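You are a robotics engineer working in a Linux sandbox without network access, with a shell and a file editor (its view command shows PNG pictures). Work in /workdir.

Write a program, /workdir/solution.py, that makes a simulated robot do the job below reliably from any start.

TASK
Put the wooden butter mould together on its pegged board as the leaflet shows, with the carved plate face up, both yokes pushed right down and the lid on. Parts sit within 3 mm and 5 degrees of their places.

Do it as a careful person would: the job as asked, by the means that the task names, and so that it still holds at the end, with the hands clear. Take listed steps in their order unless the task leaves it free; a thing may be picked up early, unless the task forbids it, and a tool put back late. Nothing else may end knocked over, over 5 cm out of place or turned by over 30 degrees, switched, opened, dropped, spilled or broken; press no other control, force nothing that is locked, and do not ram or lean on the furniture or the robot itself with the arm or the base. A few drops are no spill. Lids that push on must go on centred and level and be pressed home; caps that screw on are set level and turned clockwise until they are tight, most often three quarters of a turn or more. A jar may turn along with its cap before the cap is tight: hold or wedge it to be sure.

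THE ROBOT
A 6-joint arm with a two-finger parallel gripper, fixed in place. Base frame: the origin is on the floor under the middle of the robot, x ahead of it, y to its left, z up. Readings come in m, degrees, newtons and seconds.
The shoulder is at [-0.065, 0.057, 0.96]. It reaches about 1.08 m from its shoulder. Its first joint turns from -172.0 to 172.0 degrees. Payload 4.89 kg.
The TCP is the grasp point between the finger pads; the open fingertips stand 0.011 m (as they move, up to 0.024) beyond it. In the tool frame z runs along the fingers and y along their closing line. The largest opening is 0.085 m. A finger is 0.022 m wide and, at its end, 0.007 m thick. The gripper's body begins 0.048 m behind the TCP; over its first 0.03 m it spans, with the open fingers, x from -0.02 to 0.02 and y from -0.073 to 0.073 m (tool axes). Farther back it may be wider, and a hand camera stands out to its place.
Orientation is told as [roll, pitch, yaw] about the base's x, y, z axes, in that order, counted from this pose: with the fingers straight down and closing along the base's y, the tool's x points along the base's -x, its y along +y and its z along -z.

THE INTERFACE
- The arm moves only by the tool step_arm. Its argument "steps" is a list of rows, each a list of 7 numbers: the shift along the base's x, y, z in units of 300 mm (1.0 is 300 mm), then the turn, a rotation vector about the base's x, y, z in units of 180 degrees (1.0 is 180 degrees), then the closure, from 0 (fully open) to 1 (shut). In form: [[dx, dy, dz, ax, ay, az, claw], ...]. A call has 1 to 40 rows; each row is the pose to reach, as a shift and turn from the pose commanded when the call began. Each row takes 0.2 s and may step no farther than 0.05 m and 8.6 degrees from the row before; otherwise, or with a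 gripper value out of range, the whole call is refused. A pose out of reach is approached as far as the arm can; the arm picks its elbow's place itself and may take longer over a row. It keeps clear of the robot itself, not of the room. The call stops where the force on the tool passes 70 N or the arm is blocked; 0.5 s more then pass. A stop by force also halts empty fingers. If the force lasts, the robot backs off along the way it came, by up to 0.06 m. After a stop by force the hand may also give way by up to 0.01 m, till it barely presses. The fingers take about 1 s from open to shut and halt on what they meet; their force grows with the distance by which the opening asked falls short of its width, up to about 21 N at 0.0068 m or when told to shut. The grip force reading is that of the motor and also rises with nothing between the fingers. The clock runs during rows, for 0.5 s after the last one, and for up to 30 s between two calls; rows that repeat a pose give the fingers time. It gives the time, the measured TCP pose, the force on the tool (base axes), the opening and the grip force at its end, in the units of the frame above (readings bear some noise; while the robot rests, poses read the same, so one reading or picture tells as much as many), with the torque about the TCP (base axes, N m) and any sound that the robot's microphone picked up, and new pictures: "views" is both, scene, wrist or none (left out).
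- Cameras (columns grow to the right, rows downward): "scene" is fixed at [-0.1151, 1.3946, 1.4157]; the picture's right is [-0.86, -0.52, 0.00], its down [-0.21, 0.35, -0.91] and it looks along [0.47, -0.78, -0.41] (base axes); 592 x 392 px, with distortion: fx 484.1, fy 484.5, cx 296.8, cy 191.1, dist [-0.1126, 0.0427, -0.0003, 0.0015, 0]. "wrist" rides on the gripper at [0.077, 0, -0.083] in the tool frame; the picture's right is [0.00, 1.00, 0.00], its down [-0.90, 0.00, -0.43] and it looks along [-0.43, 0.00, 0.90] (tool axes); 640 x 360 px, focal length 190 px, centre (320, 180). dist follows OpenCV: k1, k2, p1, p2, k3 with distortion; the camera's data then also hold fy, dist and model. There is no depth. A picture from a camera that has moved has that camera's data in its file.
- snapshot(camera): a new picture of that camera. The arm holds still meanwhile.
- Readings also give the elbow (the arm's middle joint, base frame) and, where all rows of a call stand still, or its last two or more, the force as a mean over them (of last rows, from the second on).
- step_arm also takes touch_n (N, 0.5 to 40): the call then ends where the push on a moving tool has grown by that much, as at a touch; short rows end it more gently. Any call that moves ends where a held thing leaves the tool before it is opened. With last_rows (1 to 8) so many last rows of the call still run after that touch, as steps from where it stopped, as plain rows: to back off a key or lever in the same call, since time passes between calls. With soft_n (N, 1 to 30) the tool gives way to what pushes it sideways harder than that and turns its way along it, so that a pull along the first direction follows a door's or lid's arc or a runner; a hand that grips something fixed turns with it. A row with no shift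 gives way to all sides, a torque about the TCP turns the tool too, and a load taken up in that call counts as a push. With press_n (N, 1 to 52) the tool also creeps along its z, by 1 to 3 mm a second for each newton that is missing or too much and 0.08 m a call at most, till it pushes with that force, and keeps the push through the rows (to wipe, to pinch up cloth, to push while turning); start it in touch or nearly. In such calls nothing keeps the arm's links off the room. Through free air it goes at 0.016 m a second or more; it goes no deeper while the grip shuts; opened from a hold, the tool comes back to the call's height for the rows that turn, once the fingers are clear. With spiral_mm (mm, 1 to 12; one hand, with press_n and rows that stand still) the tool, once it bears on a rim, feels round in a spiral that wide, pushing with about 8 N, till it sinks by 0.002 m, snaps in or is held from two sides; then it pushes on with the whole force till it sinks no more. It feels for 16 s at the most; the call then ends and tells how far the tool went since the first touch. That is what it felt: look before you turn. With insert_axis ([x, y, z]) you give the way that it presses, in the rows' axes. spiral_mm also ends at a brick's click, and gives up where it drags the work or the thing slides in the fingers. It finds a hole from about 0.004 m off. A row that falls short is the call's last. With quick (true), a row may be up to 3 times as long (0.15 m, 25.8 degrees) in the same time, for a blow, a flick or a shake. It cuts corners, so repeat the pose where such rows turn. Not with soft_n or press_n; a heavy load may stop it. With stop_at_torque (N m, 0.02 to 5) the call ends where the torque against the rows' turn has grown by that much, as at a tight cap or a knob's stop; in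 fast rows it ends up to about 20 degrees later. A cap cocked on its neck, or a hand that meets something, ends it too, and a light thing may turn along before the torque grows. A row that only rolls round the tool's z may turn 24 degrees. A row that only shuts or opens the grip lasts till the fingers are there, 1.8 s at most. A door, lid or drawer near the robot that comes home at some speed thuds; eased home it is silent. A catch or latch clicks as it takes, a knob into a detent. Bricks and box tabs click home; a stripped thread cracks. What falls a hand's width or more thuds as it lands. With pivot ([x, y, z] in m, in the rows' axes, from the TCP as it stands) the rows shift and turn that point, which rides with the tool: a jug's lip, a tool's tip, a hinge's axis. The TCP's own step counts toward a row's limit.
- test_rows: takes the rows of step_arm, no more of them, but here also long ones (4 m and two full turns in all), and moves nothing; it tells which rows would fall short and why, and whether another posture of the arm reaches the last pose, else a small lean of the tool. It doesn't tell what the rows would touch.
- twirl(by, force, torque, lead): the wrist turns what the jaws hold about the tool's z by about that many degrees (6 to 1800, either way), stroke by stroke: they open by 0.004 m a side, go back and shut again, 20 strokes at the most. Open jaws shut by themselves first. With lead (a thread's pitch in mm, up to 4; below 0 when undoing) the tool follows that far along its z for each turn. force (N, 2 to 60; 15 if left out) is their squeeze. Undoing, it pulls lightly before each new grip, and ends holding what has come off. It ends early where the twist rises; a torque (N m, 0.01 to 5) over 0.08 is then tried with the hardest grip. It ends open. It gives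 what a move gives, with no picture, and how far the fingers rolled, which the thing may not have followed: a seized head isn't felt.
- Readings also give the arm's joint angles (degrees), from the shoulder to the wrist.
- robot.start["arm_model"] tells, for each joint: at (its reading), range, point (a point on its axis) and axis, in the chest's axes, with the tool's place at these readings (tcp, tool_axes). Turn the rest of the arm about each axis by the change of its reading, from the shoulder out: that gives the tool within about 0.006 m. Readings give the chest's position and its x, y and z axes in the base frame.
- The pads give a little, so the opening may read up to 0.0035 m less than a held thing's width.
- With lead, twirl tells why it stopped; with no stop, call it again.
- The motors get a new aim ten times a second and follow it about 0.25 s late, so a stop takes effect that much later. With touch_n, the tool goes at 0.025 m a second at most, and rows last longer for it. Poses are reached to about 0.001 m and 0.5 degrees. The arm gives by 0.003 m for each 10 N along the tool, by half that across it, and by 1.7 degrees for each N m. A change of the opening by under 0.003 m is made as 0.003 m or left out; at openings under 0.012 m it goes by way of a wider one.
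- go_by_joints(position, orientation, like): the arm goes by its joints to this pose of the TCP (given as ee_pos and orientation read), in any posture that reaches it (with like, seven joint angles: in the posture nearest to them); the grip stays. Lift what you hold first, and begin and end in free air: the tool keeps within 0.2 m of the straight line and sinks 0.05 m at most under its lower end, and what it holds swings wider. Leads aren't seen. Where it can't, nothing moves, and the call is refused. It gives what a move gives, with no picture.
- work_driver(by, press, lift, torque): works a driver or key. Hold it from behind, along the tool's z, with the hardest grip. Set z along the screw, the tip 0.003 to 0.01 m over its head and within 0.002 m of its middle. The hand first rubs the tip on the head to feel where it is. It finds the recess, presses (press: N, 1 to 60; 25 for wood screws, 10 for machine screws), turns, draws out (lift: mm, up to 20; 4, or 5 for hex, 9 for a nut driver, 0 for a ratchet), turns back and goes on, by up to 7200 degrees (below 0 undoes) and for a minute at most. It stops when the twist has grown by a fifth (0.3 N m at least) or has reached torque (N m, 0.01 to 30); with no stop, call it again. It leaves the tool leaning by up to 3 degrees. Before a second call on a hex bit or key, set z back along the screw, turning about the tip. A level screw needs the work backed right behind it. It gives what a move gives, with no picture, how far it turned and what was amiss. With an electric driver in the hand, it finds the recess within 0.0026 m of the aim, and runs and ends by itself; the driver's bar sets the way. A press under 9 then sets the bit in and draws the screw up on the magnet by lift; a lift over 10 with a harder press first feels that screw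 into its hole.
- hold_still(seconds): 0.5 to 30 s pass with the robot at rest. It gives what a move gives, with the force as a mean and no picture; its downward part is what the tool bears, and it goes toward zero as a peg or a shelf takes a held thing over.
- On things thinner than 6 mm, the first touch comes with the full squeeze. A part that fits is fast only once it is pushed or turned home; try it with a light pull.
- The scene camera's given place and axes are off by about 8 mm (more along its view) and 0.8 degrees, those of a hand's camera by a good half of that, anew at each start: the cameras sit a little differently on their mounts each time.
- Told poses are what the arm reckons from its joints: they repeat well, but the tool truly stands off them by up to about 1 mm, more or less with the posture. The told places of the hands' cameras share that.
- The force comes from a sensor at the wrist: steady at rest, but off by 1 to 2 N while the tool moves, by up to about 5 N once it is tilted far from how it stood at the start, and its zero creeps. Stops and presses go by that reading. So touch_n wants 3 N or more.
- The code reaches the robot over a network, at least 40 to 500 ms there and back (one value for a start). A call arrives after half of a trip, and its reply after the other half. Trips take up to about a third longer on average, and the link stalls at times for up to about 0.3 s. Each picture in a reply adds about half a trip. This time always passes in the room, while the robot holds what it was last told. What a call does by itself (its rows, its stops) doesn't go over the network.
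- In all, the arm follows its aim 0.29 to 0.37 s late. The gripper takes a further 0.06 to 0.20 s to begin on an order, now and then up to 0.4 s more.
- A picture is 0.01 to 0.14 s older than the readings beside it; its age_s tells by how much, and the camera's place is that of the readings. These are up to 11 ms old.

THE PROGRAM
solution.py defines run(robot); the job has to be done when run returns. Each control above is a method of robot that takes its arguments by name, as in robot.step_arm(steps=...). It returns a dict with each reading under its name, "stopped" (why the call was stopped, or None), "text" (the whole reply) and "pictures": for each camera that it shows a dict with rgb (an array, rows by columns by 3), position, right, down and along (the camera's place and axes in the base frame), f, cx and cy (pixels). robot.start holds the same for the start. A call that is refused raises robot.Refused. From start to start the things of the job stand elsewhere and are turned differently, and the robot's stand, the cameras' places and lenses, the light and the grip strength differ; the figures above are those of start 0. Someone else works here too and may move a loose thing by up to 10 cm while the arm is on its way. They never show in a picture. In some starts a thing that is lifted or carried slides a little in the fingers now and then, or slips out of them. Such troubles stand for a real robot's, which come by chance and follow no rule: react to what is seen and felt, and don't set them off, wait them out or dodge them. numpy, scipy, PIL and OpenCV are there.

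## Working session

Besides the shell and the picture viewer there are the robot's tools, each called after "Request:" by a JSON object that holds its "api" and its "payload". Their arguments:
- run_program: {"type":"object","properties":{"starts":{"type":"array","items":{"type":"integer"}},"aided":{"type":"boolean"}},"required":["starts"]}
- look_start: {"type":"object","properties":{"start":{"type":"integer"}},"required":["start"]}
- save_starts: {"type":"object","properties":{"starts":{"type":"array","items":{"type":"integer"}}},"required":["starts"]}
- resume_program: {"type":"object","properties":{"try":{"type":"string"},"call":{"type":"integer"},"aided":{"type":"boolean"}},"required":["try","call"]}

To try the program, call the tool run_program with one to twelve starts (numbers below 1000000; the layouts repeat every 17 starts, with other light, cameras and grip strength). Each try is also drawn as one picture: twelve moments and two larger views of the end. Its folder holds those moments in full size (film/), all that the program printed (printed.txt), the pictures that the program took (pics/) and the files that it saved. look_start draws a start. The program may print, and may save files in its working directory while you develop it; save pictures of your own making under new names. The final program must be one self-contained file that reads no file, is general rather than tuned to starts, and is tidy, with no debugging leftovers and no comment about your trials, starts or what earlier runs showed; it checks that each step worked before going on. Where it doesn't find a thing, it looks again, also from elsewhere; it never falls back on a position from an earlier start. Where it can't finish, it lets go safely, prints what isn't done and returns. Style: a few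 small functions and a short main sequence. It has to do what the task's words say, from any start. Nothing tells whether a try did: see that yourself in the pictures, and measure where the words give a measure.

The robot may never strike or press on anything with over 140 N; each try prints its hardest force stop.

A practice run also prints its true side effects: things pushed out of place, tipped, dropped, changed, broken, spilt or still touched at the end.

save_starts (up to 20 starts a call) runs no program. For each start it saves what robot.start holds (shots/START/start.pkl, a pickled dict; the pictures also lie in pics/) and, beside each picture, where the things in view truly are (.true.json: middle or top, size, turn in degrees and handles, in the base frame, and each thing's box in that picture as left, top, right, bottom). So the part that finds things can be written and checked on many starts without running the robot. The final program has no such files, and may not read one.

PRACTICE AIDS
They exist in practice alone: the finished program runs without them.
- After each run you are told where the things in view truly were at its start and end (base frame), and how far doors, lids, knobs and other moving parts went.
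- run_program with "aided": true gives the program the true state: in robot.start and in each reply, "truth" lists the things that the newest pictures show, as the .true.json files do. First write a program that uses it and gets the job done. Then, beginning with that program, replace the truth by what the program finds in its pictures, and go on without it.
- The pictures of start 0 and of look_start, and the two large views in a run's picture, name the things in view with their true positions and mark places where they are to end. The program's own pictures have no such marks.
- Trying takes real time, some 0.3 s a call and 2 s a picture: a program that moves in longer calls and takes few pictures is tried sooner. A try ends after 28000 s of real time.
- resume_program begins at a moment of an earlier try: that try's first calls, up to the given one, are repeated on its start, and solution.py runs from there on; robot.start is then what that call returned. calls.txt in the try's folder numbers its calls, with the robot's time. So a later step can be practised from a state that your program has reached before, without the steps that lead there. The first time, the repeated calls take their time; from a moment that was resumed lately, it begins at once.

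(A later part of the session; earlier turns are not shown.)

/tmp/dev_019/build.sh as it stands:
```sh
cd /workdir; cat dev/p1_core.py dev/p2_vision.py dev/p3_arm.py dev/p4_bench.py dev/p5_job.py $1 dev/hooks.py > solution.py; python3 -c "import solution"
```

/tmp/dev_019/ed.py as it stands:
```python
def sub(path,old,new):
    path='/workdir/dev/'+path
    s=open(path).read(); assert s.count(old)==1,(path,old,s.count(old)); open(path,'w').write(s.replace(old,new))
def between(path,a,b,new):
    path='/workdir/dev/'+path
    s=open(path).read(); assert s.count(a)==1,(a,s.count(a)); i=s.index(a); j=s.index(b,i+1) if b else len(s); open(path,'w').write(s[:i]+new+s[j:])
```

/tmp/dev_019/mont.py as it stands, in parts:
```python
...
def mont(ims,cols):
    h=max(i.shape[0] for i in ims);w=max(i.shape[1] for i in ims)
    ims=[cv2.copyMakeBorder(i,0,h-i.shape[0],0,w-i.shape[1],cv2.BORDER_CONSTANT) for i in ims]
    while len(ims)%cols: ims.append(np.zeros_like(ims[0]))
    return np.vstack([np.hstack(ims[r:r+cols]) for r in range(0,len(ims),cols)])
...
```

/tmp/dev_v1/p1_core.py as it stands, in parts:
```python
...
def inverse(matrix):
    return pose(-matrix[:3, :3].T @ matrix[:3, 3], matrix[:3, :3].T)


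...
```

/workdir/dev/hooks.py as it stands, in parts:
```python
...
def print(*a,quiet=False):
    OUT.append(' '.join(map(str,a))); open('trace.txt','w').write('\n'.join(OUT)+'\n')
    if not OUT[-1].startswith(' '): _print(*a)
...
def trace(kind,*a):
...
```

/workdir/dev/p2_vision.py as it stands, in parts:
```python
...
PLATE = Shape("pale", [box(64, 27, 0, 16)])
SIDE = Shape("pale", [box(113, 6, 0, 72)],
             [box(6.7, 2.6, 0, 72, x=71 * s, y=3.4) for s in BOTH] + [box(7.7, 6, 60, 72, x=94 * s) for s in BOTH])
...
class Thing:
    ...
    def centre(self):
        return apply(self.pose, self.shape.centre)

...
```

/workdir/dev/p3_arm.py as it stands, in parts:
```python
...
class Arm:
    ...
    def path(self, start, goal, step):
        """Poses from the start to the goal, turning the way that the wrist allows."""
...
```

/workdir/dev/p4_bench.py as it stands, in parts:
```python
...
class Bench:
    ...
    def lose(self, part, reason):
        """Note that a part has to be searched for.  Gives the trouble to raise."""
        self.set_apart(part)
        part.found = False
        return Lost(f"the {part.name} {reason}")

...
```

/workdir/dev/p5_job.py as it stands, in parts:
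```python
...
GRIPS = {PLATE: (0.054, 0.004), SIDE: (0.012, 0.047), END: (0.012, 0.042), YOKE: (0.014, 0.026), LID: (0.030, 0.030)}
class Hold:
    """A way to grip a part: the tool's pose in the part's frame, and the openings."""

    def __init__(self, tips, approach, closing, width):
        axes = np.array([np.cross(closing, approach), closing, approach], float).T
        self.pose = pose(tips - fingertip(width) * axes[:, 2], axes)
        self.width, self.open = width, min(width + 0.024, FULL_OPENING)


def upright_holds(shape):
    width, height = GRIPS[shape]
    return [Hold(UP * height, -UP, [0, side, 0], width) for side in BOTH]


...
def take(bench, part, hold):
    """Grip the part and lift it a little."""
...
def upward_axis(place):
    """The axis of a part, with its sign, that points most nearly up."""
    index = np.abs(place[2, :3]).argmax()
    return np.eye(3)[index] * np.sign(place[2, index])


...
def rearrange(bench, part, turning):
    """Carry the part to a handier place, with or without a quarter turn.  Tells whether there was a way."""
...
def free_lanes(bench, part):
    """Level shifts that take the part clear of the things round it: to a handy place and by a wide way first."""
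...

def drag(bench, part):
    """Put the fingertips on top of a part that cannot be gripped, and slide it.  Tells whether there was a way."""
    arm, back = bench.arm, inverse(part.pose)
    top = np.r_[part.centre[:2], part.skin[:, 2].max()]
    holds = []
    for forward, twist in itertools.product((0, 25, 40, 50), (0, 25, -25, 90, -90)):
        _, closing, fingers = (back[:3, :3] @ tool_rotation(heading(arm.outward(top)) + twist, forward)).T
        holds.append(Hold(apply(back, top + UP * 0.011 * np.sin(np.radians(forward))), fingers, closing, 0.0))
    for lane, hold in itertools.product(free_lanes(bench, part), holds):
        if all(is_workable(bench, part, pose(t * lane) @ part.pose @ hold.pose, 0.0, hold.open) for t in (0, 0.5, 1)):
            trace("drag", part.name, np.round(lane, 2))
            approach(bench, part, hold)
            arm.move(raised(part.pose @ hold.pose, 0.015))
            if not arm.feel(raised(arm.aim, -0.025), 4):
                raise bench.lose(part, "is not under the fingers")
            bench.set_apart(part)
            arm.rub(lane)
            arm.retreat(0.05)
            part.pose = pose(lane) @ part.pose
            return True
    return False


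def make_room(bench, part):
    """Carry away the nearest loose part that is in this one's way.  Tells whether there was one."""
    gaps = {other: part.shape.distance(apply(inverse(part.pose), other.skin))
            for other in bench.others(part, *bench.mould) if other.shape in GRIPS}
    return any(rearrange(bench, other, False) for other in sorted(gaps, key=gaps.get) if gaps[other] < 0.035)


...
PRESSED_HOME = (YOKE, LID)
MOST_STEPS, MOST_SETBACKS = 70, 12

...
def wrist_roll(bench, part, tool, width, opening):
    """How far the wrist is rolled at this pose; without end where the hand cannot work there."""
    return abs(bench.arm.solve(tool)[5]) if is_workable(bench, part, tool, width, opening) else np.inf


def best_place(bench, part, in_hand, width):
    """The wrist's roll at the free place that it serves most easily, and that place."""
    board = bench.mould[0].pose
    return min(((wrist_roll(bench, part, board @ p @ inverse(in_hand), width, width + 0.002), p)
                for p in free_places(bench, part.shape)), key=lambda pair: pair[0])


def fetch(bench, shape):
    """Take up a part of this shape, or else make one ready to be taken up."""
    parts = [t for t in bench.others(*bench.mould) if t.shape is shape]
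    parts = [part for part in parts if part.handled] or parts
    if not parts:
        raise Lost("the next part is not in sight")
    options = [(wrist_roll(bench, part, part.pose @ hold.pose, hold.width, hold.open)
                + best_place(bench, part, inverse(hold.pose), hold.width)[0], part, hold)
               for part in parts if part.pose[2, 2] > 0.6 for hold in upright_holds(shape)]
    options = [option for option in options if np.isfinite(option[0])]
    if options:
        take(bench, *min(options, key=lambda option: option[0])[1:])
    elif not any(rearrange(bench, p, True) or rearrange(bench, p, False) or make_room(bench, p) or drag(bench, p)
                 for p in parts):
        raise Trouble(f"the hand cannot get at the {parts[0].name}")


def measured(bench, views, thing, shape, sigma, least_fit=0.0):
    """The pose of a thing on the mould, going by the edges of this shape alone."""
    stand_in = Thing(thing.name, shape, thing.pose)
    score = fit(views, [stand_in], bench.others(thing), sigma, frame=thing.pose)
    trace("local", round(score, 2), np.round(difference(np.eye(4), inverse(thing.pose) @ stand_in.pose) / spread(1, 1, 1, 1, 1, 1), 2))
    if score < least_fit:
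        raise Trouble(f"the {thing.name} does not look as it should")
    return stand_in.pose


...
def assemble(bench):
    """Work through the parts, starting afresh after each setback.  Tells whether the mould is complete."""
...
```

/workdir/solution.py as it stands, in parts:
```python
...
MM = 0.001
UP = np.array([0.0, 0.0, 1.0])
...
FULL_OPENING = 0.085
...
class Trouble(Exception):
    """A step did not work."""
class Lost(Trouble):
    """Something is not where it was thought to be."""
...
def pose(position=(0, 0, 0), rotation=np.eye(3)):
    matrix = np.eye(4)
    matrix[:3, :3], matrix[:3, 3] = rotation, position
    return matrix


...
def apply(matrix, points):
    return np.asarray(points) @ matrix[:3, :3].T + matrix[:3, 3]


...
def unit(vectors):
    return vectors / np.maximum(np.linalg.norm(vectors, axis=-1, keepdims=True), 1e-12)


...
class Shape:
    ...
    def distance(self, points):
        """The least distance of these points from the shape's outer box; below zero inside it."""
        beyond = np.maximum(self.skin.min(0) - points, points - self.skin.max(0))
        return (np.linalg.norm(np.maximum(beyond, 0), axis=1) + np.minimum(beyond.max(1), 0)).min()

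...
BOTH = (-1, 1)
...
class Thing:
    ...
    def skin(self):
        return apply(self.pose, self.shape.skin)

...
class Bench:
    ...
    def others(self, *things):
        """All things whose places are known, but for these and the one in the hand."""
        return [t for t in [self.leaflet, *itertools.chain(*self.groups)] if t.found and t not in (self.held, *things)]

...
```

```bash
cd /workdir && cat runs/035_start55/printed.txt | head -20; ls runs/035_start55/pics | head -5; ls runs/035_start55/pics | wc -l; sed -n '255,470p' runs/035_start55/calls.txt | awk '{printf "%s:%s%s ", $1,$2,($4=="snapshot"?"*":"")}'; cat dev/mont.py dev/show.py | head -60
```

```text
Setback: the arm stopped short (stopped in row 2: the held thing left the tool; the commanded pose is now the measured one).
Setback: the arm stopped short (stopped in row 3: the held thing left the tool; the commanded pose is now the measured one).
Setback: the arm stopped short (stopped in row 5: the held thing left the tool; the commanded pose is now the measured one).
Setback: the arm stopped short (stopped in row 4: the held thing left the tool; the commanded pose is now the measured one).
Setback: the yoke does not lie as it did.
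Setback: the arm stopped short (stopped in row 5: the held thing left the tool; the commanded pose is now the measured one).
The butter mould is assembled.
000_scene.json
000_scene.png
000_wrist.json
000_wrist.png
006_wrist.json
346
255:530.2 256:530.5* 257:535.1 258:535.5* 259:540.1 260:540.4* 261:546.9 262:552.4 263:557.0 264:557.3* 265:562.1 266:562.4* 267:567.4 268:572.8 269:576.4 270:576.7* 271:578.1 272:580.9 273:581.2* 274:582.6 275:584.7 276:586.3 277:587.6 278:593.1 279:596.5 280:596.8* 281:598.4 282:601.9 283:603.9 284:606.0 285:608.2 286:612.0 287:612.3* 288:617.1 289:617.5* 290:620.6 291:624.6 292:625.0* 293:626.3 294:629.3 295:629.6* 296:631.0 297:633.2 298:634.7 299:636.1 300:637.8 301:639.4 302:641.8 303:644.5 304:648.5 305:648.9* 306:652.3 307:652.6* 308:656.0 309:656.3* 310:659.5 311:659.8* 312:663.2 313:663.6* 314:666.9 315:667.3* 316:674.2 317:674.6* 318:679.2 319:679.5* 320:684.1 321:684.5* 322:689.0 323:689.4* 324:696.9 325:702.4 326:706.7 327:707.1* 328:711.9 329:712.2* 330:715.5 331:719.5 332:719.9* 333:721.3 334:724.0 335:724.4* 336:725.7 337:727.9 338:729.5 339:730.8 340:736.7 341:737.0* 342:738.6 343:742.1 344:744.0 345:746.6 346:749.0 347:753.2 348:753.5* 349:758.3 350:758.7* 351:761.9 352:765.6 353:766.0* 354:767.4 355:770.3 356:770.7* 357:772.1 358:774.2 359:775.8 360:777.2 361:778.9 362:780.4 363:782.8 364:785.5 365:789.4 366:789.7* 367:793.1 368:793.4* 369:796.8 370:797.1* 371:800.3 372:800.6* 373:804.0 374:804.3* 375:807.7 376:808.1* 377:814.7 378:815.1* 379:819.6 380:820.0* 381:824.6 382:824.9* 383:829.5 384:829.9* 385:836.5 386:842.0 387:846.1 388:846.5* 389:851.2 390:851.6* 391:854.4 392:858.8 393:859.2* 394:860.5 395:863.5 396:863.8* 397:865.2 398:867.4 399:868.9 400:870.3 401:875.7 402:877.7 403:878.0* 404:879.6 405:883.1 406:885.1 407:887.2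 408:889.4 409:893.2 410:893.5* 411:898.3 412:898.6* 413:901.9 414:905.9 415:906.2* 416:907.6 417:910.3 418:910.7* 419:912.0 420:914.2 421:915.8 422:917.1 423:922.9 424:923.3* 425:924.9 426:927.4 427:929.4 428:931.9 429:934.3 430:938.3 431:938.6* 432:943.4 433:943.8* 434:946.8 435:950.6 436:951.0* 437:952.3 438:955.3 439:955.6* 440:958.2 441:960.4 442:963.8 443:964.1* 444:967.5 445:967.8* 446:971.2 447:971.5* 448:974.7 449:975.0* 450:978.4 451:978.8* 452:982.1 453:982.5* 454:989.1 455:989.4* 456:994.0 457:994.3* 458:998.9 459:999.3* 460:1003.9 461:1004.2* 462:1010.8 463:1016.2 464:1020.6 465:1020.9* 466:1025.7 467:1026.1* 468:1029.2 469:1032.8 470:1033.1* import cv2,numpy as np,pickle,sys
def mont(ims,cols):
    h=max(i.shape[0] for i in ims);w=max(i.shape[1] for i in ims)
    ims=[cv2.copyMakeBorder(i,0,h-i.shape[0],0,w-i.shape[1],cv2.BORDER_CONSTANT) for i in ims]
    while len(ims)%cols: ims.append(np.zeros_like(ims[0]))
    return np.vstack([np.hstack(ims[r:r+cols]) for r in range(0,len(ims),cols)])
if __name__=='__main__':
    L=pickle.load(open(sys.argv[1]+'/log.pkl','rb'))
    idx=[int(x) for x in sys.argv[2].split(',')]; sc=float(sys.argv[3]); cols=int(sys.argv[4])
    x0,y0,x1,y1=[int(x) for x in sys.argv[5].split(',')] if len(sys.argv)>5 else (0,0,640,360)
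    ims=[]
    for i in idx:
        im=cv2.resize(np.ascontiguousarray(L[i]['pic']['rgb'][y0:y1,x0:x1,::-1]),None,fx=sc,fy=sc,interpolation=cv2.INTER_CUBIC)
        cv2.putText(im,str(i),(5,20),0,0.7,(0,255,255),2); ims.append(im)
    cv2.imwrite('m0.png',mont(ims,cols))
import sys,pickle,glob;sys.path.insert(0,'dev')
from t1 import *
SHAPES=[BOARD,PLATE,SIDE,END,YOKE,LID,LONG_HOLDER,SHORT_HOLDER,LEAFLET]
def logof(run): return pickle.load(open(glob.glob(f'runs/{run}*')[0]+'/log.pkl','rb'))
def frame(L,i,after=True):
    l=L[i]; p=dict(l['pic']); p['rgb']=cv2.imdecode(p['rgb'],1)
    v=View(p,l['tool'],l['opening'],(l['mount'] if not np.allclose(l['mount'],np.eye(4)) else L[-1]['mount']).copy())
    T=[Thing(n,SHAPES[k],P.copy()) for n,k,P,h in l['things']]; fitted=[]
    for t,x in zip(T,l['things']): t.held=x[3]
    for ts,q in l['fits'] if after else []:
        for n,k,P in ts:
            c=[t for t in T if t.name==n]
            if not c: t=Thing(n,SHAPES[k],P); t.held=False; T.append(t)
            else: t=min(c,key=lambda t:np.linalg.norm(t.pose[:3,3]-P[:3,3]))
            t.pose=P
            if t not in fitted: fitted.append(t)
    return v,T,fitted
if __name__=='__main__':
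    L=logof(sys.argv[1]); sc=float(sys.argv[3]); ims=[]
    x0,y0,x1,y1=[int(int(x)*sc) for x in (sys.argv[5] if len(sys.argv)>5 else '0,0,640,360').split(',')]
    for i in map(int,sys.argv[2].split(',')):
        v,T,F=frame(L,i); F=F or [t for t in T if t.name!='leaflet']
        im=(draw(v,F,[t for t in T if t not in F],sc) if F else cv2.resize(v.image[...,2::-1].astype(np.uint8),None,fx=sc,fy=sc))[y0:y1,x0:x1].copy(); cv2.putText(im,str(i),(5,20),0,0.7,(0,255,255),2); ims.append(im)
    cv2.imwrite('m0.png',mont(ims,int(sys.argv[4])))
```

```bash
cd /workdir && python3 - <<'E'
import cv2,sys,glob,numpy as np
sys.path.insert(0,'dev')
from mont import mont
ims=[]
for n in (273,280,295,305,335,341,356,366,396,403,418,424,439,443,470,0):
    f=f'runs/035_start55/pics/{n:03d}_wrist.png'
    im=cv2.imread(f)
    if im is None: print('no',n); continue
    im=im[40:340,140:500].copy(); cv2.putText(im,str(n),(5,20),0,0.7,(0,255,255),2); ims.append(im)
cv2.imwrite('m0.png',mont(ims,4))
E
ls runs/035_start55/pics | grep png | tr '\n' ' ' | cut -c1-3000
```

```text
no 280
no 305
no 335
no 341
no 366
no 403
no 418
no 424
no 439
no 470
000_scene.png 000_wrist.png 006_wrist.png 009_wrist.png 012_wrist.png 014_wrist.png 017_wrist.png 019_wrist.png 022_wrist.png 024_wrist.png 027_wrist.png 030_wrist.png 032_wrist.png 035_wrist.png 038_wrist.png 041_wrist.png 043_wrist.png 047_wrist.png 051_wrist.png 063_wrist.png 065_wrist.png 068_wrist.png 070_wrist.png 073_wrist.png 075_wrist.png 079_wrist.png 081_wrist.png 084_wrist.png 088_wrist.png 091_wrist.png 099_wrist.png 101_wrist.png 103_wrist.png 116_wrist.png 118_wrist.png 123_wrist.png 127_wrist.png 134_wrist.png 136_wrist.png 138_wrist.png 156_wrist.png 159_wrist.png 163_wrist.png 167_wrist.png 173_wrist.png 175_wrist.png 178_wrist.png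 200_wrist.png 202_wrist.png 205_wrist.png 209_wrist.png 215_wrist.png 217_wrist.png 219_wrist.png 231_wrist.png 233_wrist.png 236_wrist.png 239_wrist.png 246_wrist.png 248_wrist.png 250_wrist.png 267_wrist.png 270_wrist.png 273_wrist.png 276_wrist.png 285_wrist.png 287_wrist.png 289_wrist.png 291_wrist.png 293_wrist.png 295_wrist.png 297_wrist.png 300_wrist.png 302_wrist.png 306_wrist.png 308_wrist.png 313_wrist.png 316_wrist.png 323_wrist.png 331_wrist.png 333_wrist.png 336_wrist.png 339_wrist.png 350_wrist.png 352_wrist.png 354_wrist.png 356_wrist.png 358_wrist.png 361_wrist.png 363_wrist.png 365_wrist.png 367_wrist.png 369_wrist.png 374_wrist.png 376_wrist.png 379_wrist.png 382_wrist.png 388_wrist.png 396_wrist.png 398_wrist.png 401_wrist.png 404_wrist.png 415_wrist.png 417_wrist.png 419_wrist.png 421_wrist.png 423_wrist.png 425_wrist.png 427_wrist.png 429_wrist.png 432_wrist.png 434_wrist.png 438_wrist.png 440_wrist.png 443_wrist.png 446_wrist.png 454_wrist.png 461_wrist.png 463_wrist.png 466_wrist.png 469_wrist.png 476_wrist.png 483_wrist.png 485_wrist.png 488_wrist.png 491_wrist.png 495_wrist.png 498_wrist.png 500_wrist.png 502_wrist.png 504_wrist.png 506_wrist.png 508_wrist.png 510_wrist.png 512_wrist.png 514_wrist.png 519_wrist.png 521_wrist.png 524_wrist.png 527_wrist.png 533_wrist.png 535_wrist.png 537_wrist.png 553_wrist.png 555_wrist.png 558_wrist.png 561_wrist.png 567_wrist.png 569_wrist.png 571_wrist.png 591_wrist.png 593_wrist.png 596_wrist.png 599_wrist.png 610_wrist.png 612_wrist.png 614_wrist.png 616_wrist.png 618_wrist.png 620_wrist.png 623_wrist.png 625_wrist.png 627_wrist.png 629_wrist.png 632_wrist.png 635_wrist.png 638_wrist.png 641_wrist.png 647_wrist.png 649_wrist.png 651_wrist.png 665_wrist.png 667_wrist.png [ WARN:0@0.015] global loadsave.cpp:275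 findDecoder imread_('runs/035_start55/pics/280_wrist.png'): can't open/read file: check file path/integrity
[ WARN:0@0.022] global loadsave.cpp:275 findDecoder imread_('runs/035_start55/pics/305_wrist.png'): can't open/read file: check file path/integrity
[ WARN:0@0.022] global loadsave.cpp:275 findDecoder imread_('runs/035_start55/pics/335_wrist.png'): can't open/read file: check file path/integrity
[ WARN:0@0.022] global loadsave.cpp:275 findDecoder imread_('runs/035_start55/pics/341_wrist.png'): can't open/read file: check file path/integrity
[ WARN:0@0.029] global loadsave.cpp:275 findDecoder imread_('runs/035_start55/pics/366_wrist.png'): can't open/read file: check file path/integrity
[ WARN:0@0.037] global loadsave.cpp:275 findDecoder imread_('runs/035_start55/pics/403_wrist.png'): can't open/read file: check file path/integrity
[ WARN:0@0.037] global loadsave.cpp:275 findDecoder imread_('runs/035_start55/pics/418_wrist.png'): can't open/read file: check file path/integrity
[ WARN:0@0.037] global loadsave.cpp:275 findDecoder imread_('runs/035_start55/pics/424_wrist.png'): can't open/read file: check file path/integrity
[ WARN:0@0.037] global loadsave.cpp:275 findDecoder imread_('runs/035_start55/pics/439_wrist.png'): can't open/read file: check file path/integrity
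[ WARN:0@0.042] global loadsave.cpp:275 findDecoder imread_('runs/035_start55/pics/470_wrist.png'): can't open/read file: check file path/integrity
```

View /workdir/m0.png

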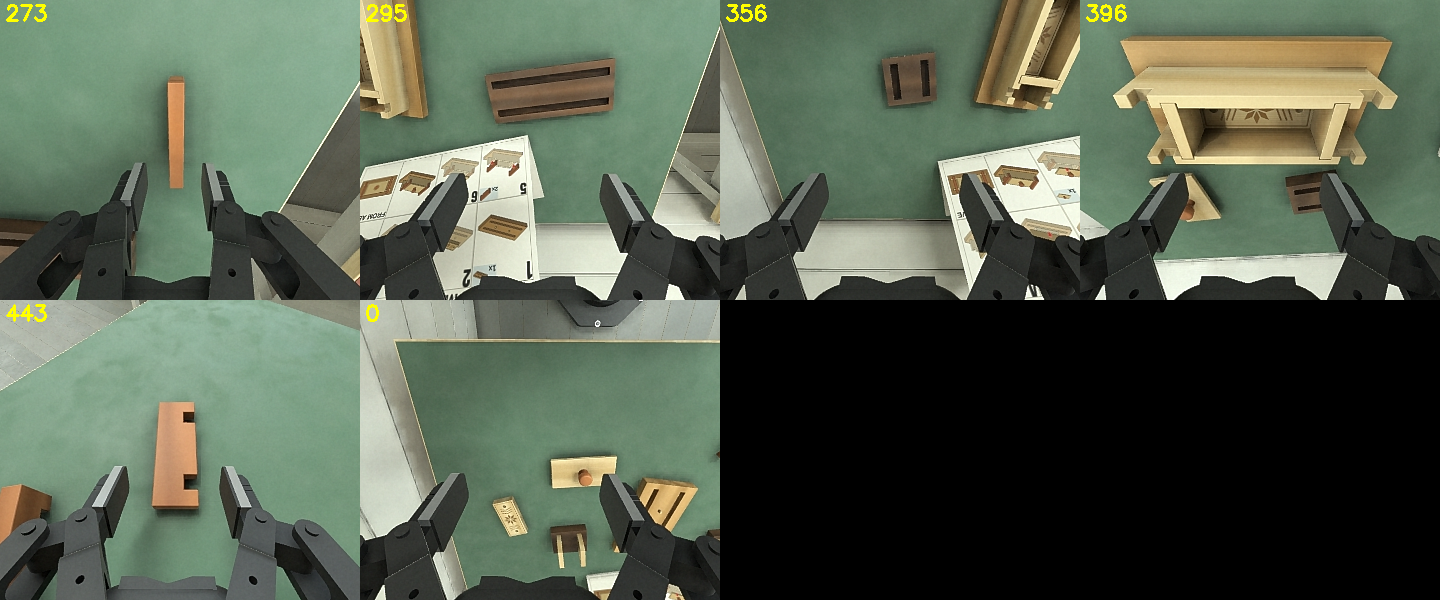

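```bash
cd /workdir && python3 - <<'E'
import cv2,sys,glob,numpy as np
sys.path.insert(0,'dev')
from mont import mont
ims=[]
for n in (51,63,276,285,316,323,339,350,382,388,404,415,446,454,469,476,491,495,498,527):
    f=f'runs/035_start55/pics/{n:03d}_wrist.png'
    im=cv2.imread(f)
    im=im[70:330,170:470].copy(); cv2.putText(im,str(n),(5,20),0,0.7,(0,255,255),2); ims.append(im)
cv2.imwrite('m0.png',mont(ims,5))
E
```

```text
(no output)
```

View /workdir/m0.png

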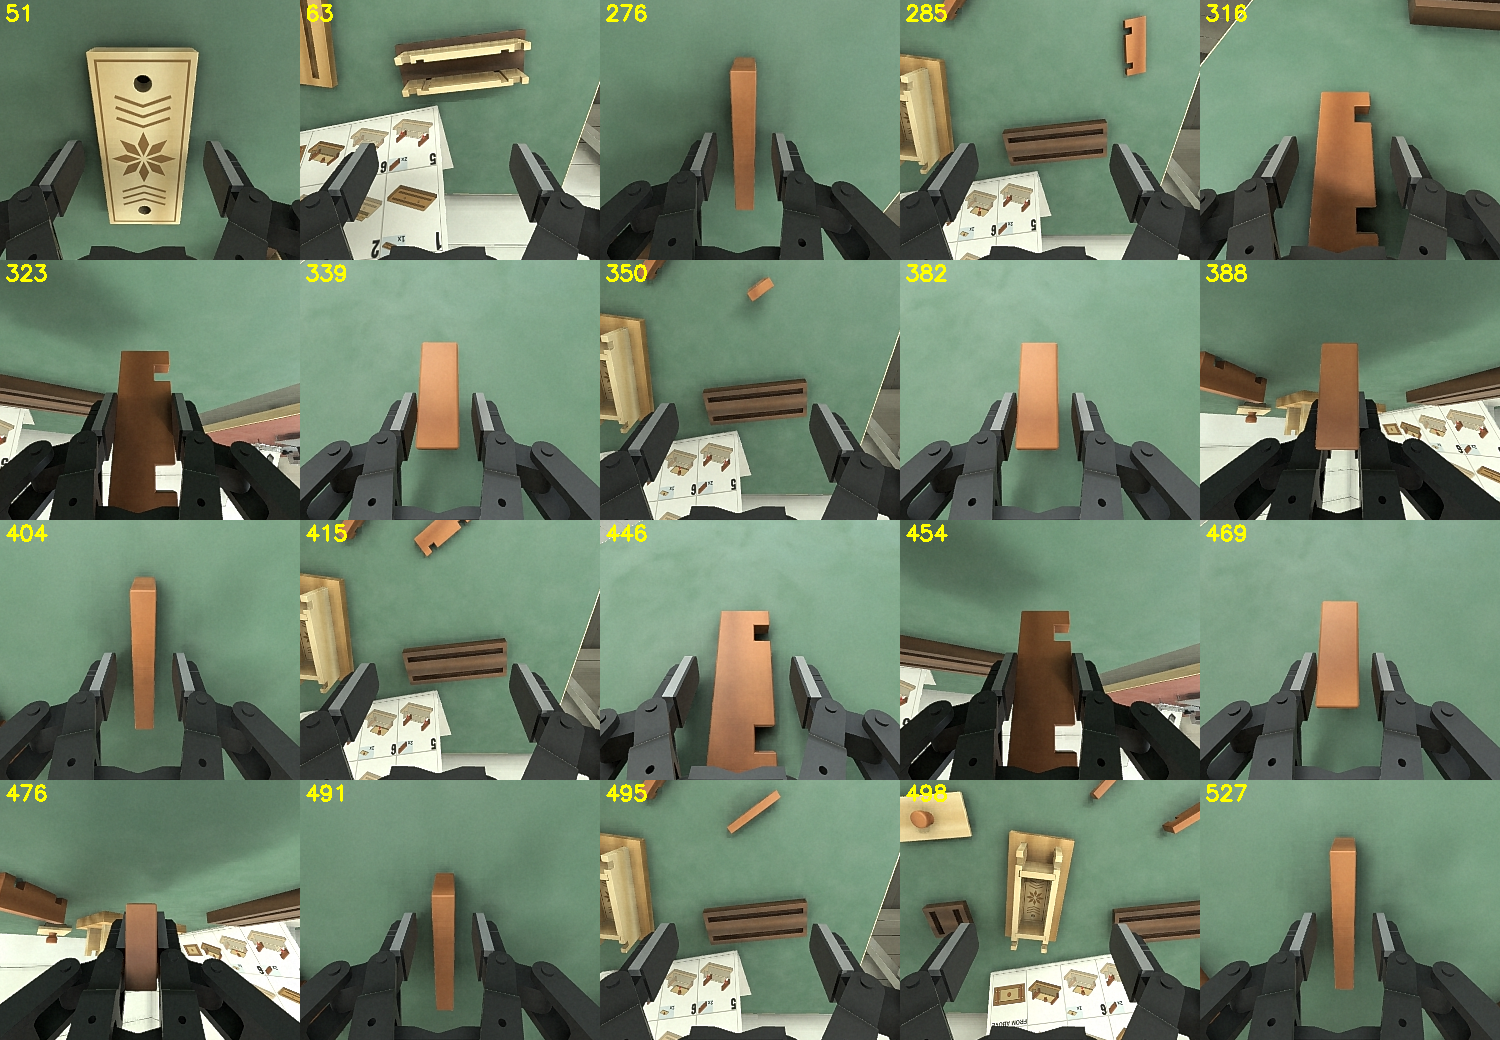

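```bash
cd /workdir && ls runs/035_start60/pics | grep png | tr '\n' ' ' | cut -c1-1100; python3 - <<'E'
import cv2,sys,glob,numpy as np
sys.path.insert(0,'dev')
from mont import mont
fs=sorted(glob.glob('runs/035_start60/pics/*_wrist.png'))
ims=[]
for f in fs:
    n=int(f.split('/')[-1][:3])
    if not 70<=n<=165: continue
    im=cv2.resize(cv2.imread(f)[0:330,120:520],None,fx=.6,fy=.6); cv2.putText(im,str(n),(5,20),0,0.7,(0,255,255),2); ims.append(im)
cv2.imwrite('m0.png',mont(ims,6))
E
```

```text
000_scene.png 000_wrist.png 006_wrist.png 009_wrist.png 012_wrist.png 014_wrist.png 017_wrist.png 019_wrist.png 022_wrist.png 024_wrist.png 027_wrist.png 030_wrist.png 032_wrist.png 035_wrist.png 037_wrist.png 040_wrist.png 043_wrist.png 048_wrist.png 051_wrist.png 059_wrist.png 061_wrist.png 064_wrist.png 070_wrist.png 076_wrist.png 079_wrist.png 083_wrist.png 086_wrist.png 098_wrist.png 101_wrist.png 103_wrist.png 105_wrist.png 108_wrist.png 110_wrist.png 113_wrist.png 115_wrist.png 117_wrist.png 120_wrist.png 124_wrist.png 126_wrist.png 130_wrist.png 139_wrist.png 141_wrist.png 145_wrist.png 150_wrist.png 152_wrist.png 154_wrist.png 156_wrist.png 158_wrist.png 161_wrist.png 163_wrist.png 166_wrist.png 168_wrist.png 170_wrist.png 174_wrist.png 176_wrist.png 180_wrist.png 183_wrist.png 189_wrist.png 192_wrist.png 194_wrist.png 206_wrist.png 214_wrist.png 216_wrist.png 219_wrist.png 223_wrist.png 229_wrist.png 231_wrist.png 233_wrist.png 251_wrist.png 253_wrist.png 256_wrist.png 259_wrist.png 266_wrist.png 268_wrist.png 270_wrist.png 285_wrist.png 287_wrist.png 290_wrist.png 293_wris
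```

View /workdir/m0.png

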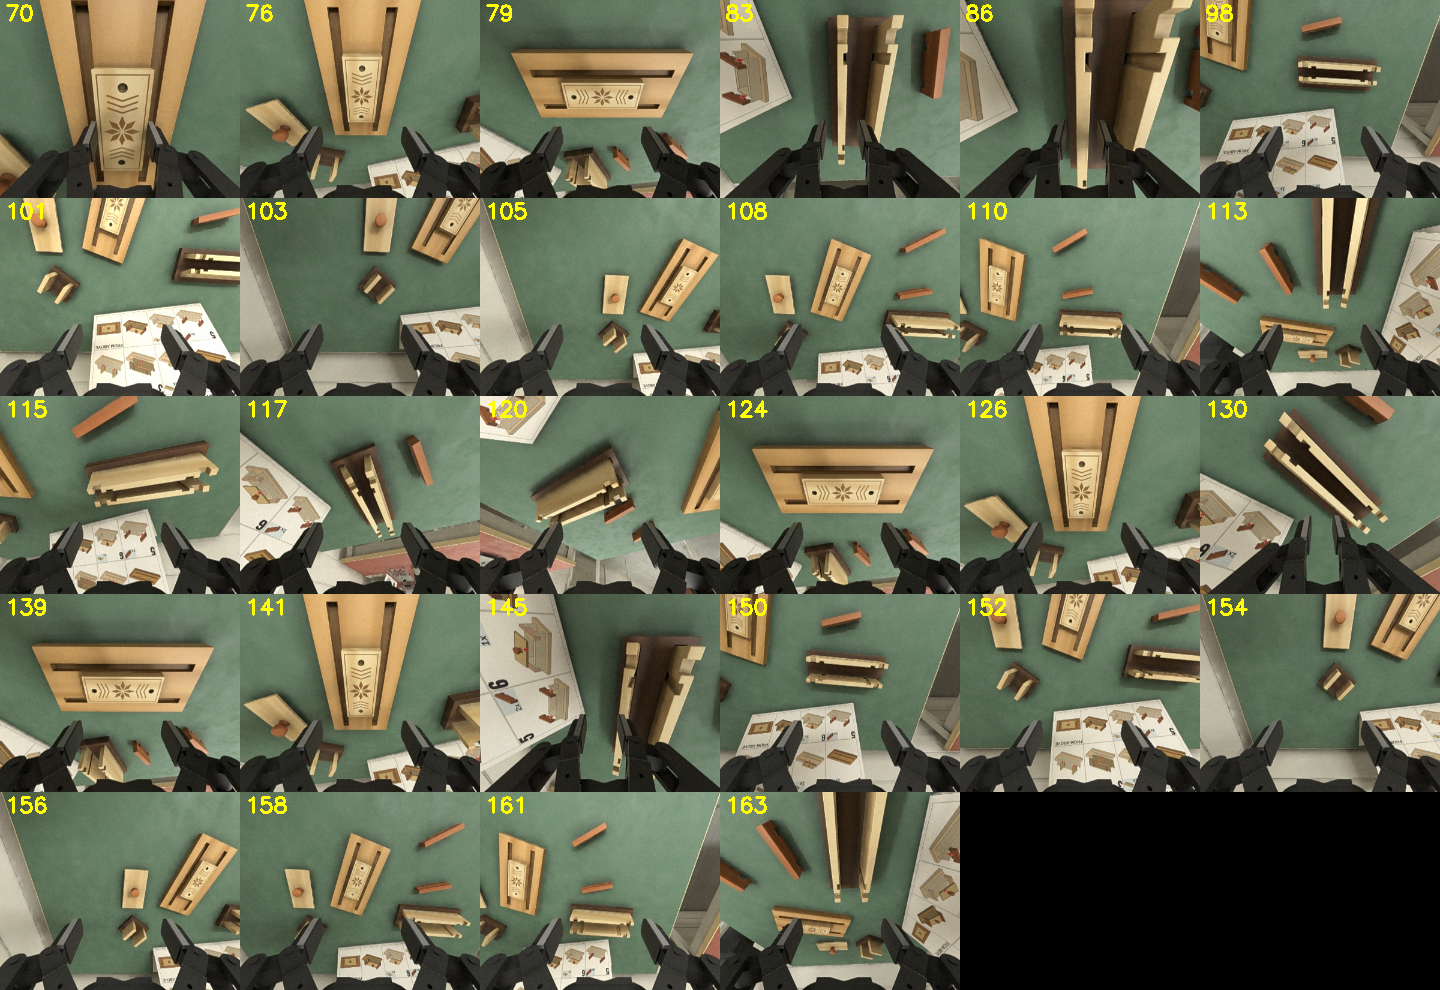

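```bash
cd /workdir && cp solution.py dev/final_v3.py && python3 - <<'E'
import sys; sys.path.insert(0,'dev')
from ed import *
sub('p5_job.py','''    def __init__(self, tips, approach, closing, width):''','''    def __init__(self, tips, approach, closing, width, margin=0.024):''')
sub('p5_job.py','min(width + 0.024, FULL_OPENING)','min(width + margin, FULL_OPENING)')
sub('p5_job.py','''def upright_holds(shape):
    width, height = GRIPS[shape]
    return [Hold(UP * height, -UP, [0, side, 0], width) for side in BOTH]
''','''def upright_holds(shape, cramped=False):
    """The holds from above.  Where it is cramped, the fingers open less and go less deep."""
    (width, height), margin = GRIPS[shape], 0.024
    if cramped:
        height, margin = max(height, shape.skin[:, 2].max() - 0.015), 0.009
    return [Hold(UP * height, -UP, [0, side, 0], width, margin) for side in BOTH]
''')
between('p5_job.py','def fetch(bench, shape):','def measured(','''def take_upright(bench, parts, cramped):
    """Take one of these parts by the hold that suits its place best.  Tells whether there was a way."""
    options = [(wrist_roll(bench, part, part.pose @ hold.pose, hold.width, hold.open)
                + best_place(bench, part, inverse(hold.pose), hold.width)[0], part, hold)
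               for part in parts if part.pose[2, 2] > 0.6 for hold in upright_holds(part.shape, cramped)]
    options = [option for option in options if np.isfinite(option[0])]
    if options:
        trace("upright", cramped)
        take(bench, *min(options, key=lambda option: option[0])[1:])
    return bool(options)


def fetch(bench, shape):
    """Take up a part of this shape, or else make one ready to be taken up."""
    parts = [t for t in bench.others(*bench.mould) if t.shape is shape]
    parts = [part for part in parts if part.handled] or parts
    if not parts:
        raise Lost("the next part is not in sight")
    if take_upright(bench, parts, False) or take_upright(bench, parts, True):
        return
    if not any(rearrange(bench, p, True) or rearrange(bench, p, False) or make_room(bench, p) or drag(bench, p)
               for p in parts):
        raise Trouble(f"the hand cannot get at the {parts[0].name}")


''')
sub('p5_job.py','''def drag(bench, part):''','''def ways_to_drag(bench, part):
    """The free lanes; but a part that leans in a holder's slot is only tipped back, or the holder would come along."""
    holders = [t for t in bench.others(part) if t.name == "holder"]
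    if any(holder.shape.distance(apply(inverse(holder.pose), part.skin)) < -3 * MM for holder in holders):
        lean = part.pose[:3, :3] @ upward_axis(part.pose) * [1, 1, 0]
        return [-0.025 * unit(lean)] * bool(np.linalg.norm(lean) > 0.1)
    return free_lanes(bench, part)


def drag(bench, part):''')
sub('p5_job.py','itertools.product(free_lanes(bench, part), holds)','itertools.product(ways_to_drag(bench, part), holds)')
sub('p5_job.py','MOST_STEPS, MOST_SETBACKS = 70, 12','MOST_STEPS, MOST_SETBACKS = 100, 18')
E
sed -n '/^def take_upright/,/^def measured/p' dev/p5_job.py | tail -8; sh dev/build.sh; cat dev/hooks.py | head -70; cat dev/odd.sh
```

```text
    if take_upright(bench, parts, False) or take_upright(bench, parts, True):
        return
    if not any(rearrange(bench, p, True) or rearrange(bench, p, False) or make_room(bench, p) or drag(bench, p)
               for p in parts):
        raise Trouble(f"the hand cannot get at the {parts[0].name}")


def measured(bench, views, thing, shape, sigma, least_fit=0.0):


# ======== practice hooks
import pickle, traceback, time
KNOWN=('time_s','ee_pos','orientation','ft_force','moment','grip_width','grasp_force','joint angles','elbow',"joints allow a turn about the tool's z of",'chest position','chest axes','mean force')
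CALLS=[]; LOG=[]; CTX={}
_print=print; OUT=[]
def print(*a,quiet=False):
    OUT.append(' '.join(map(str,a))); open('trace.txt','w').write('\n'.join(OUT)+'\n')
    if not OUT[-1].startswith(' '): _print(*a)
def _f(d): return ' '.join(f'{v:.2f}' for v in np.r_[d[:3]*1e3,np.degrees(d[3:])])
def trace(kind,*a):
    b=CTX.get('bench')
    if kind=='bench': CTX['bench']=a[0]
    elif kind=='view':
        v=a[0]; LOG.append(dict(pic=CTX['pic'],tool=v.tool,opening=v.opening,mount=v.mount.copy(),held=b.held and b.held.name,fits=[],
            things=[(t.name,SHAPES.index(t.shape),t.pose.copy(),t is b.held) for t in b.others()+[b.held]*bool(b.held)]))
        if b.held: LOG[-1]['things'][-1]=(b.held.name,SHAPES.index(b.held.shape),v.tool@b.in_hand,True)
    elif kind=='fit':
        ts,q=a; p=ts[0].pose
        if LOG: LOG[-1]['fits'].append(([(t.name,SHAPES.index(t.shape),t.pose.copy()) for t in ts],q))
        print(f'  [{len(LOG)-1}] fit {ts[0].name}x{len(ts)} {q:.2f} at {np.round(p[:3,3]*1e3,1).tolist()} yaw {heading(p[:3,0]):.2f} up {np.round(p[2,:3],2).tolist()}')
    elif kind=='hunted':
        t,q=a; trace('fit',[t],q); T=[x for x in CTX.get('truth',[]) if t.name.split()[-1] in x['name'] and 'holder' not in x['name']]
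        c=apply(t.pose,(t.shape.skin.min(0)+t.shape.skin.max(0))/2)
        print(f'     HUNTED [{len(LOG)-1}] {t.name} {q:.2f} at {np.round(c*1e3).tolist()} up {np.round(t.pose[2,:3],2).tolist()} off',min([round(np.linalg.norm(np.array(x['centre'])-c)*1e3,1) for x in T] or [None]))
    elif kind=='in hand': print('     in hand',np.round(a[0][:3,3]*1e3,2).tolist(),np.round((np.degrees(Rotation.from_matrix(a[0][:3,:3]@np.diag([1,-1,-1.])).as_euler('xyz'))+90)%180-90,2).tolist())
    elif kind in('creep','off'): print('    ',kind,_f(a[0]),*a[1:])
    elif kind in('short','pressed'): print('    ',kind,np.round(b.arm.tool[:3,:3].T@a[0][:3]*[1e3,1e3,-1e3],1).tolist(),b.arm.reply['ft_force'],b.arm.reply['moment'])
    else: print('    ',kind,*a)
SHAPES=[BOARD,PLATE,SIDE,END,YOKE,LID,LONG_HOLDER,SHORT_HOLDER,LEAFLET]
DROPS={}; RNG=np.random.default_rng()
class Spy:
    def __init__(s,r): s.r=r; s.n=0
    def __getattr__(s,k):
        f=getattr(s.r,k)
        if not callable(f) or k=='Refused': return f
        def g(**kw):
            b=CTX.get('bench'); fall=False
            if DROPS and k=='step_arm' and b and b.held:
                t=b.held
                if not hasattr(t,'fuse'): t.fuse=RNG.choice([1,2,2,2,2,3,4,5]) if RNG.random()<DROPS.get(t.name,0) else -1
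                fall=t.fuse==0; t.fuse-=1
                if fall:
                    rows=kw['steps']; i=RNG.integers(len(rows)); rows=(rows+rows[-1:]*3)[:i+3]
                    kw=dict(steps=rows[:i]+[x[:6]+[max(0.0,1-(b.arm.opening+0.012)/FULL_OPENING)] for x in rows[i:]])
            r=f(**kw); s.n+=1
            if fall: r=dict(r,stopped=f'practice drop of {t.name} at {r["ee_pos"]}')
            if k=='snapshot' and 'truth' in r: CTX['truth']=r['truth']
            if k=='snapshot':
                p=dict(r['pictures']['wrist']); p['rgb']=cv2.imencode('.png',p['rgb'])[1]; p['call']=s.n; CTX['pic']=p
            else:
                CALLS.append((s.n,k,{a:b for a,b in kw.items() if a!='steps'},len(kw.get('steps',[])),r['text']))
                extra=[l for l in r['text'].split('\n') if l.split(':')[0] not in KNOWN and 'as much as was asked' not in l and 'since the first touch' not in l and 'sank and bears' not in l]
                if extra: print('  !! call',s.n,extra,r['ee_pos'],r['grip_width'])
            CTX['time']=r.get('time_s',CTX.get('time'))
            return r
        return g
_run=run
def run(robot):
    spy=Spy(robot); t0=time.process_time()
    try: _run(spy)
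    except Exception: print(traceback.format_exc()[-900:])
    print('calls',spy.n,'pictures',len(LOG),'robot time',CTX.get('time'),'cpu',round(time.process_time()-t0))
    pickle.dump(LOG,open('log.pkl','wb')); pickle.dump(CALLS,open('calls.pkl','wb'))
def _look_from(self,goals,margin=0.025):
    views=[]
    for g0 in goals:
        goal=self.arm.within_reach(g0)
        if goal is not None and self.is_free(goal,margin) and self.wrist_is_clear(goal):
for d in "$@"; do echo "== $d"; python3 - $d <<'PY'
import sys,re,math
offs=[];out=[];sh=[]
L=open(sys.argv[1]+'/trace.txt').read().split('\n')
for i,l in enumerate(L):
    l=l.strip()
    if l.startswith('off'):
        m=list(map(float,l.split()[1:])); offs.append((round(math.hypot(*m[:2]),1),m[2],m[6]))
    elif l.startswith('short'): sh.append(eval(l[6:l.index(']')+1])[2])
    elif re.match('skipped|HUNTED|rearrange|drag|Setback|calls|Traceback|.*Error|Not done',l) or l.startswith('!!') and 'left the tool' not in l:
        out.append(re.sub(r'the arm stopped short|; the commanded.*|Setback: |stopped in ','',l)[:130])
print(' max off',max(o[0] for o in offs),'z',max(abs(o[1]) for o in offs),'fit',min(o[2] for o in offs),'short',[(a,b) for a,b in zip(sh[::2],sh[1::2]) if max(a,b)>1.5])
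print(' '+' | '.join(out))
PY
done
```

Request:
{"api": "run_program", "payload": {"starts": [60], "aided": true}}

```text
start 60: the program ran to its end; ended at 855 s after 412 calls; force stops 0; side effects: none; picture: runs/036_start60/film.png
truly, at the start (base frame, m): mould board middle [0.565, 0.237, 0.755], turned 160.0 degrees; carved plate middle [0.647, -0.228, 0.748], turned 173.0 degrees; long mould side middle [0.693, 0.558, 0.786], turned -93.0 degrees; short mould end middle [0.802, 0.059, 0.781], turned -130.0 degrees; locking yoke middle [0.428, 0.486, 0.759], turned 27.0 degrees; long mould side middle [0.75, 0.555, 0.786], turned 87.0 degrees; short mould end middle [0.765, 0.014, 0.781], turned -130.0 degrees; locking yoke middle [0.589, 0.508, 0.759], turned 11.0 degrees; mould lid middle [0.602, 0.03, 0.765], turned -3.0 degrees
truly, at the end (base frame, m): mould board middle [0.563, 0.237, 0.755], turned 160.0 degrees; long mould side middle [0.574, 0.27, 0.788], turned 160.0 degrees; locking yoke middle [0.651, 0.206, 0.819], turned -20.0 degrees; long mould side middle [0.551, 0.205, 0.788], turned -20.0 degrees; locking yoke middle [0.475, 0.269, 0.819], turned -20.0 degrees; mould lid middle [0.563, 0.236, 0.837], turned -20.0 degrees; short draining holder middle [0.783, 0.036, 0.751], turned -130.0 degrees; long draining holder middle [0.721, 0.556, 0.751], turned -93.0 degrees
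Setback: the arm stopped short (stopped in row 5: the held thing left the tool; the commanded pose is now the measured one).
Setback: the arm stopped short (stopped in row 2: the held thing left the tool; the commanded pose is now the measured one).
Setback: the arm stopped short (stopped in row 6: the held thing left the tool; the commanded pose is now the measured one).
The butter mould is assembled.
calls 412 pictures 114 robot time 855.3 cpu 61
```

```bash
cd /workdir && sh dev/odd.sh runs/036*; grep -n "upright" runs/036_start60/trace.txt | tr '\n' ' '; cat dev/resume.py; sed -n '74,100p' runs/035_start60/calls.txt | tr '\n' ';'; cat dev/fake.py
```

```text
== runs/036_start60
 max off 1.1 z 0.4 fit 0.74 short [(61.6, -0.6), (11.3, -0.8), (13.0, 0.8), (2.6, 2.6)]
  (row 5: the held thing left the tool | HUNTED [40] long side 0.94 at [693.0, 559.0, 785.0] up [0.0, -0.0, 1.0] off 1.4 |  (row 2: the held thing left the tool | HUNTED [54] long side 0.93 at [692.0, 560.0, 785.0] up [0.0, -0.0, 1.0] off 1.3 |  (row 6: the held thing left the tool | HUNTED [69] long side 0.88 at [629.0, 315.0, 775.0] up [-0.0, 0.0, 1.0] off 1.2 | calls 412 pictures 114 robot time 855.3 cpu 61
10:     upright False 46:     upright False 82:     upright False 101:     upright False 120:     upright False 144:     upright False 179:     upright False 212:     upright False 249:     upright False 281:     upright False 314:     upright False """resume.py RUN PIC 'code'  -> solution.py that restores the bench at that picture and runs the code."""
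import sys,os,pickle,base64
os.system('sh dev/build.sh')
sys.path.insert(0,'dev')
from fake import *
run,i=sys.argv[1],int(sys.argv[2]); start=int(run.split('start')[1])%17
b,view,L=bench_of(run,i,start)
st=dict(mount=b.mount,table={k:v for k,v in vars(b.table).items()},leaflet=b.leaflet.pose,in_hand=b.in_hand,
  groups=[[(t.name,SHAPES.index(t.shape),t.pose,t is b.held) for t in g] for g in b.groups])
def plain(x):
    if isinstance(x,np.ndarray): return f'np.array({x.tolist()!r},dtype="{x.dtype}")'
    if isinstance(x,dict): return '{'+','.join(f'{k!r}:{plain(v)}' for k,v in x.items())+'}'
    if isinstance(x,(list,tuple)): return '['+','.join(map(plain,x))+']'
    return repr(x.item() if isinstance(x,np.generic) else x)
code=sys.argv[3]
if os.path.exists(code): code=open(code).read()
open('solution.py','a').write(f'''
STATE={plain(st)}
def restore(robot):
    bench=Bench(robot); trace("bench",bench)
    bench.mount[:]=STATE['mount']; vars(bench.table).update(STATE['table']); bench.leaflet.pose=STATE['leaflet']; bench.leaflet.found=bench.calibrated=True
    bench.groups=[]
    for g in STATE['groups']:
        bench.groups.append([])
        for n,k,P,h in g:
            t=Thing(n,SHAPES[k],P); t.found=True; bench.groups[-1].append(t)
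            if h: bench.held,bench.in_hand,bench.as_gripped,bench.held_fit,t.handled=t,STATE['in_hand'],STATE['in_hand'],0.9,True
            t.handled=t.handled or abs(P[2,2])<0.99
    bench.mould=bench.groups[0]
    bench.arm.claw=1.0 if bench.held else max(0.0,1-bench.arm.opening/FULL_OPENING)
    return bench
def _run(robot):
    global ORDER
    bench=restore(robot); arm=bench.arm
'''+''.join('    '+l+'\n' for l in code.split('\n')))
print('call',L[i]['pic']['call'],'held',b.held and b.held.name,[[t.name for t in g] for g in b.groups])
74 149.6 s step_arm;75 152.3 s step_arm;76 156.3 s step_arm;77 156.5 s snapshot;78 159.8 s step_arm;79 160.1 s snapshot;80 163.4 s step_arm;81 163.6 s snapshot;82 166.6 s step_arm;83 166.8 s snapshot;84 170.1 s step_arm;85 170.3 s snapshot;86 173.5 s step_arm;87 173.7 s snapshot;88 180.0 s step_arm;89 180.2 s snapshot;90 184.7 s step_arm;91 184.9 s snapshot;92 189.4 s step_arm;93 189.6 s snapshot;94 194.1 s step_arm;95 194.3 s snapshot;96 204.5 s step_arm;97 208.7 s step_arm;98 208.8 s snapshot;99 213.5 s step_arm;100 213.7 s snapshot;import sys,pickle,glob;sys.path.insert(0,'dev');sys.path.insert(0,'.')
import solution as S
from solution import *
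def bench_of(run,i,start):
    """A bench as it stood at picture i of a run."""
    L=pickle.load(open(glob.glob(f'runs/{run}*')[0]+'/log.pkl','rb'))
    class R: pass
    R.start=pickle.load(open(f'shots/{start}/start.pkl','rb'))
    b=Bench(R); S.CTX['bench']=b
    def view(k):
        l=L[k]; p=dict(l['pic']); p['rgb']=cv2.imdecode(p['rgb'],1); return View(p,l['tool'],l['opening'],b.mount)
    b.mount[:]=L[-1]['mount']; l=L[i]
    T=[Thing(n,SHAPES[k],P.copy()) for n,k,P,h in l['things']]
    for t in T: t.found=True
    b.leaflet=T[0]; board=[t for t in T if t.shape is BOARD][0]
    b.mould=[t for t,x in zip(T,l['things']) if not x[3] and t.shape is not LEAFLET and (np.abs(apply(inverse(board.pose),t.centre))<[.13,.06,.12]).all()]
    b.groups=[b.mould]; rest=[t for t in T[1:] if t not in b.mould]; held=[t for t,x in zip(T,l['things']) if x[3]]
    for h in [t for t in rest if t.name=='holder']:
        g=[t for t in rest if t.shape in(SIDE,END) and t not in held and np.linalg.norm(t.centre[:2]-h.centre[:2])<0.04]+[h]
        b.groups.append(g); rest=[t for t in rest if t not in g]
    b.groups+=[[t] for t in rest]
    for t,x in zip(T,l['things']):
        if x[3]: b.held,b.in_hand=t,inverse(l['tool'])@t.pose
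    b.table=Table([view(k) for k in range(9)],b.arm.base,board.pose[2,3])
    return b,view,L
```

```bash
cd /workdir && sed -n 40,47p runs/036_start60/trace.txt | cut -c1-110; cat > /tmp/c.py <<'E'
side=min([t for t in bench.others() if t.shape is SIDE],key=lambda t:np.linalg.norm(t.centre[:2]-[.75,.555]))
ORDER=(PLATE,SIDE,SIDE)
bench.lose(side,'')
print(assemble(bench))
E
python3 dev/resume.py 036_start60 23 /tmp/c.py
```

```text
     short [0.3, -0.3, -1.4] [0.6, -0.2, 1.2] [0.04, 0.09, 0.03]
     short [0.3, -0.3, -1.4] [0.6, -0.2, 1.2] [0.04, 0.09, 0.03]
  [21] fit boardx2 0.93 at [564.8, 238.3, 739.4] yaw 160.08 up [0.0, 0.0, 1.0]
     local 0.95 [-0.17 -0.07  0.04  0.    0.    0.  ]
  [21] fit platex1 0.91 at [564.5, 238.0, 761.1] yaw 160.10 up [0.0, 0.0, 1.0]
     off -0.47 -0.27 -0.33 -0.15 0.31 0.01 0.91
     upright False
  [22] fit long sidex1 0.98 at [750.4, 556.4, 749.2] yaw 86.70 up [0.0, 0.0, 1.0]
call 72 held None [['board', 'plate'], ['long side', 'long side', 'holder'], ['end', 'end', 'holder'], ['lid'], ['yoke'], ['yoke']]
```

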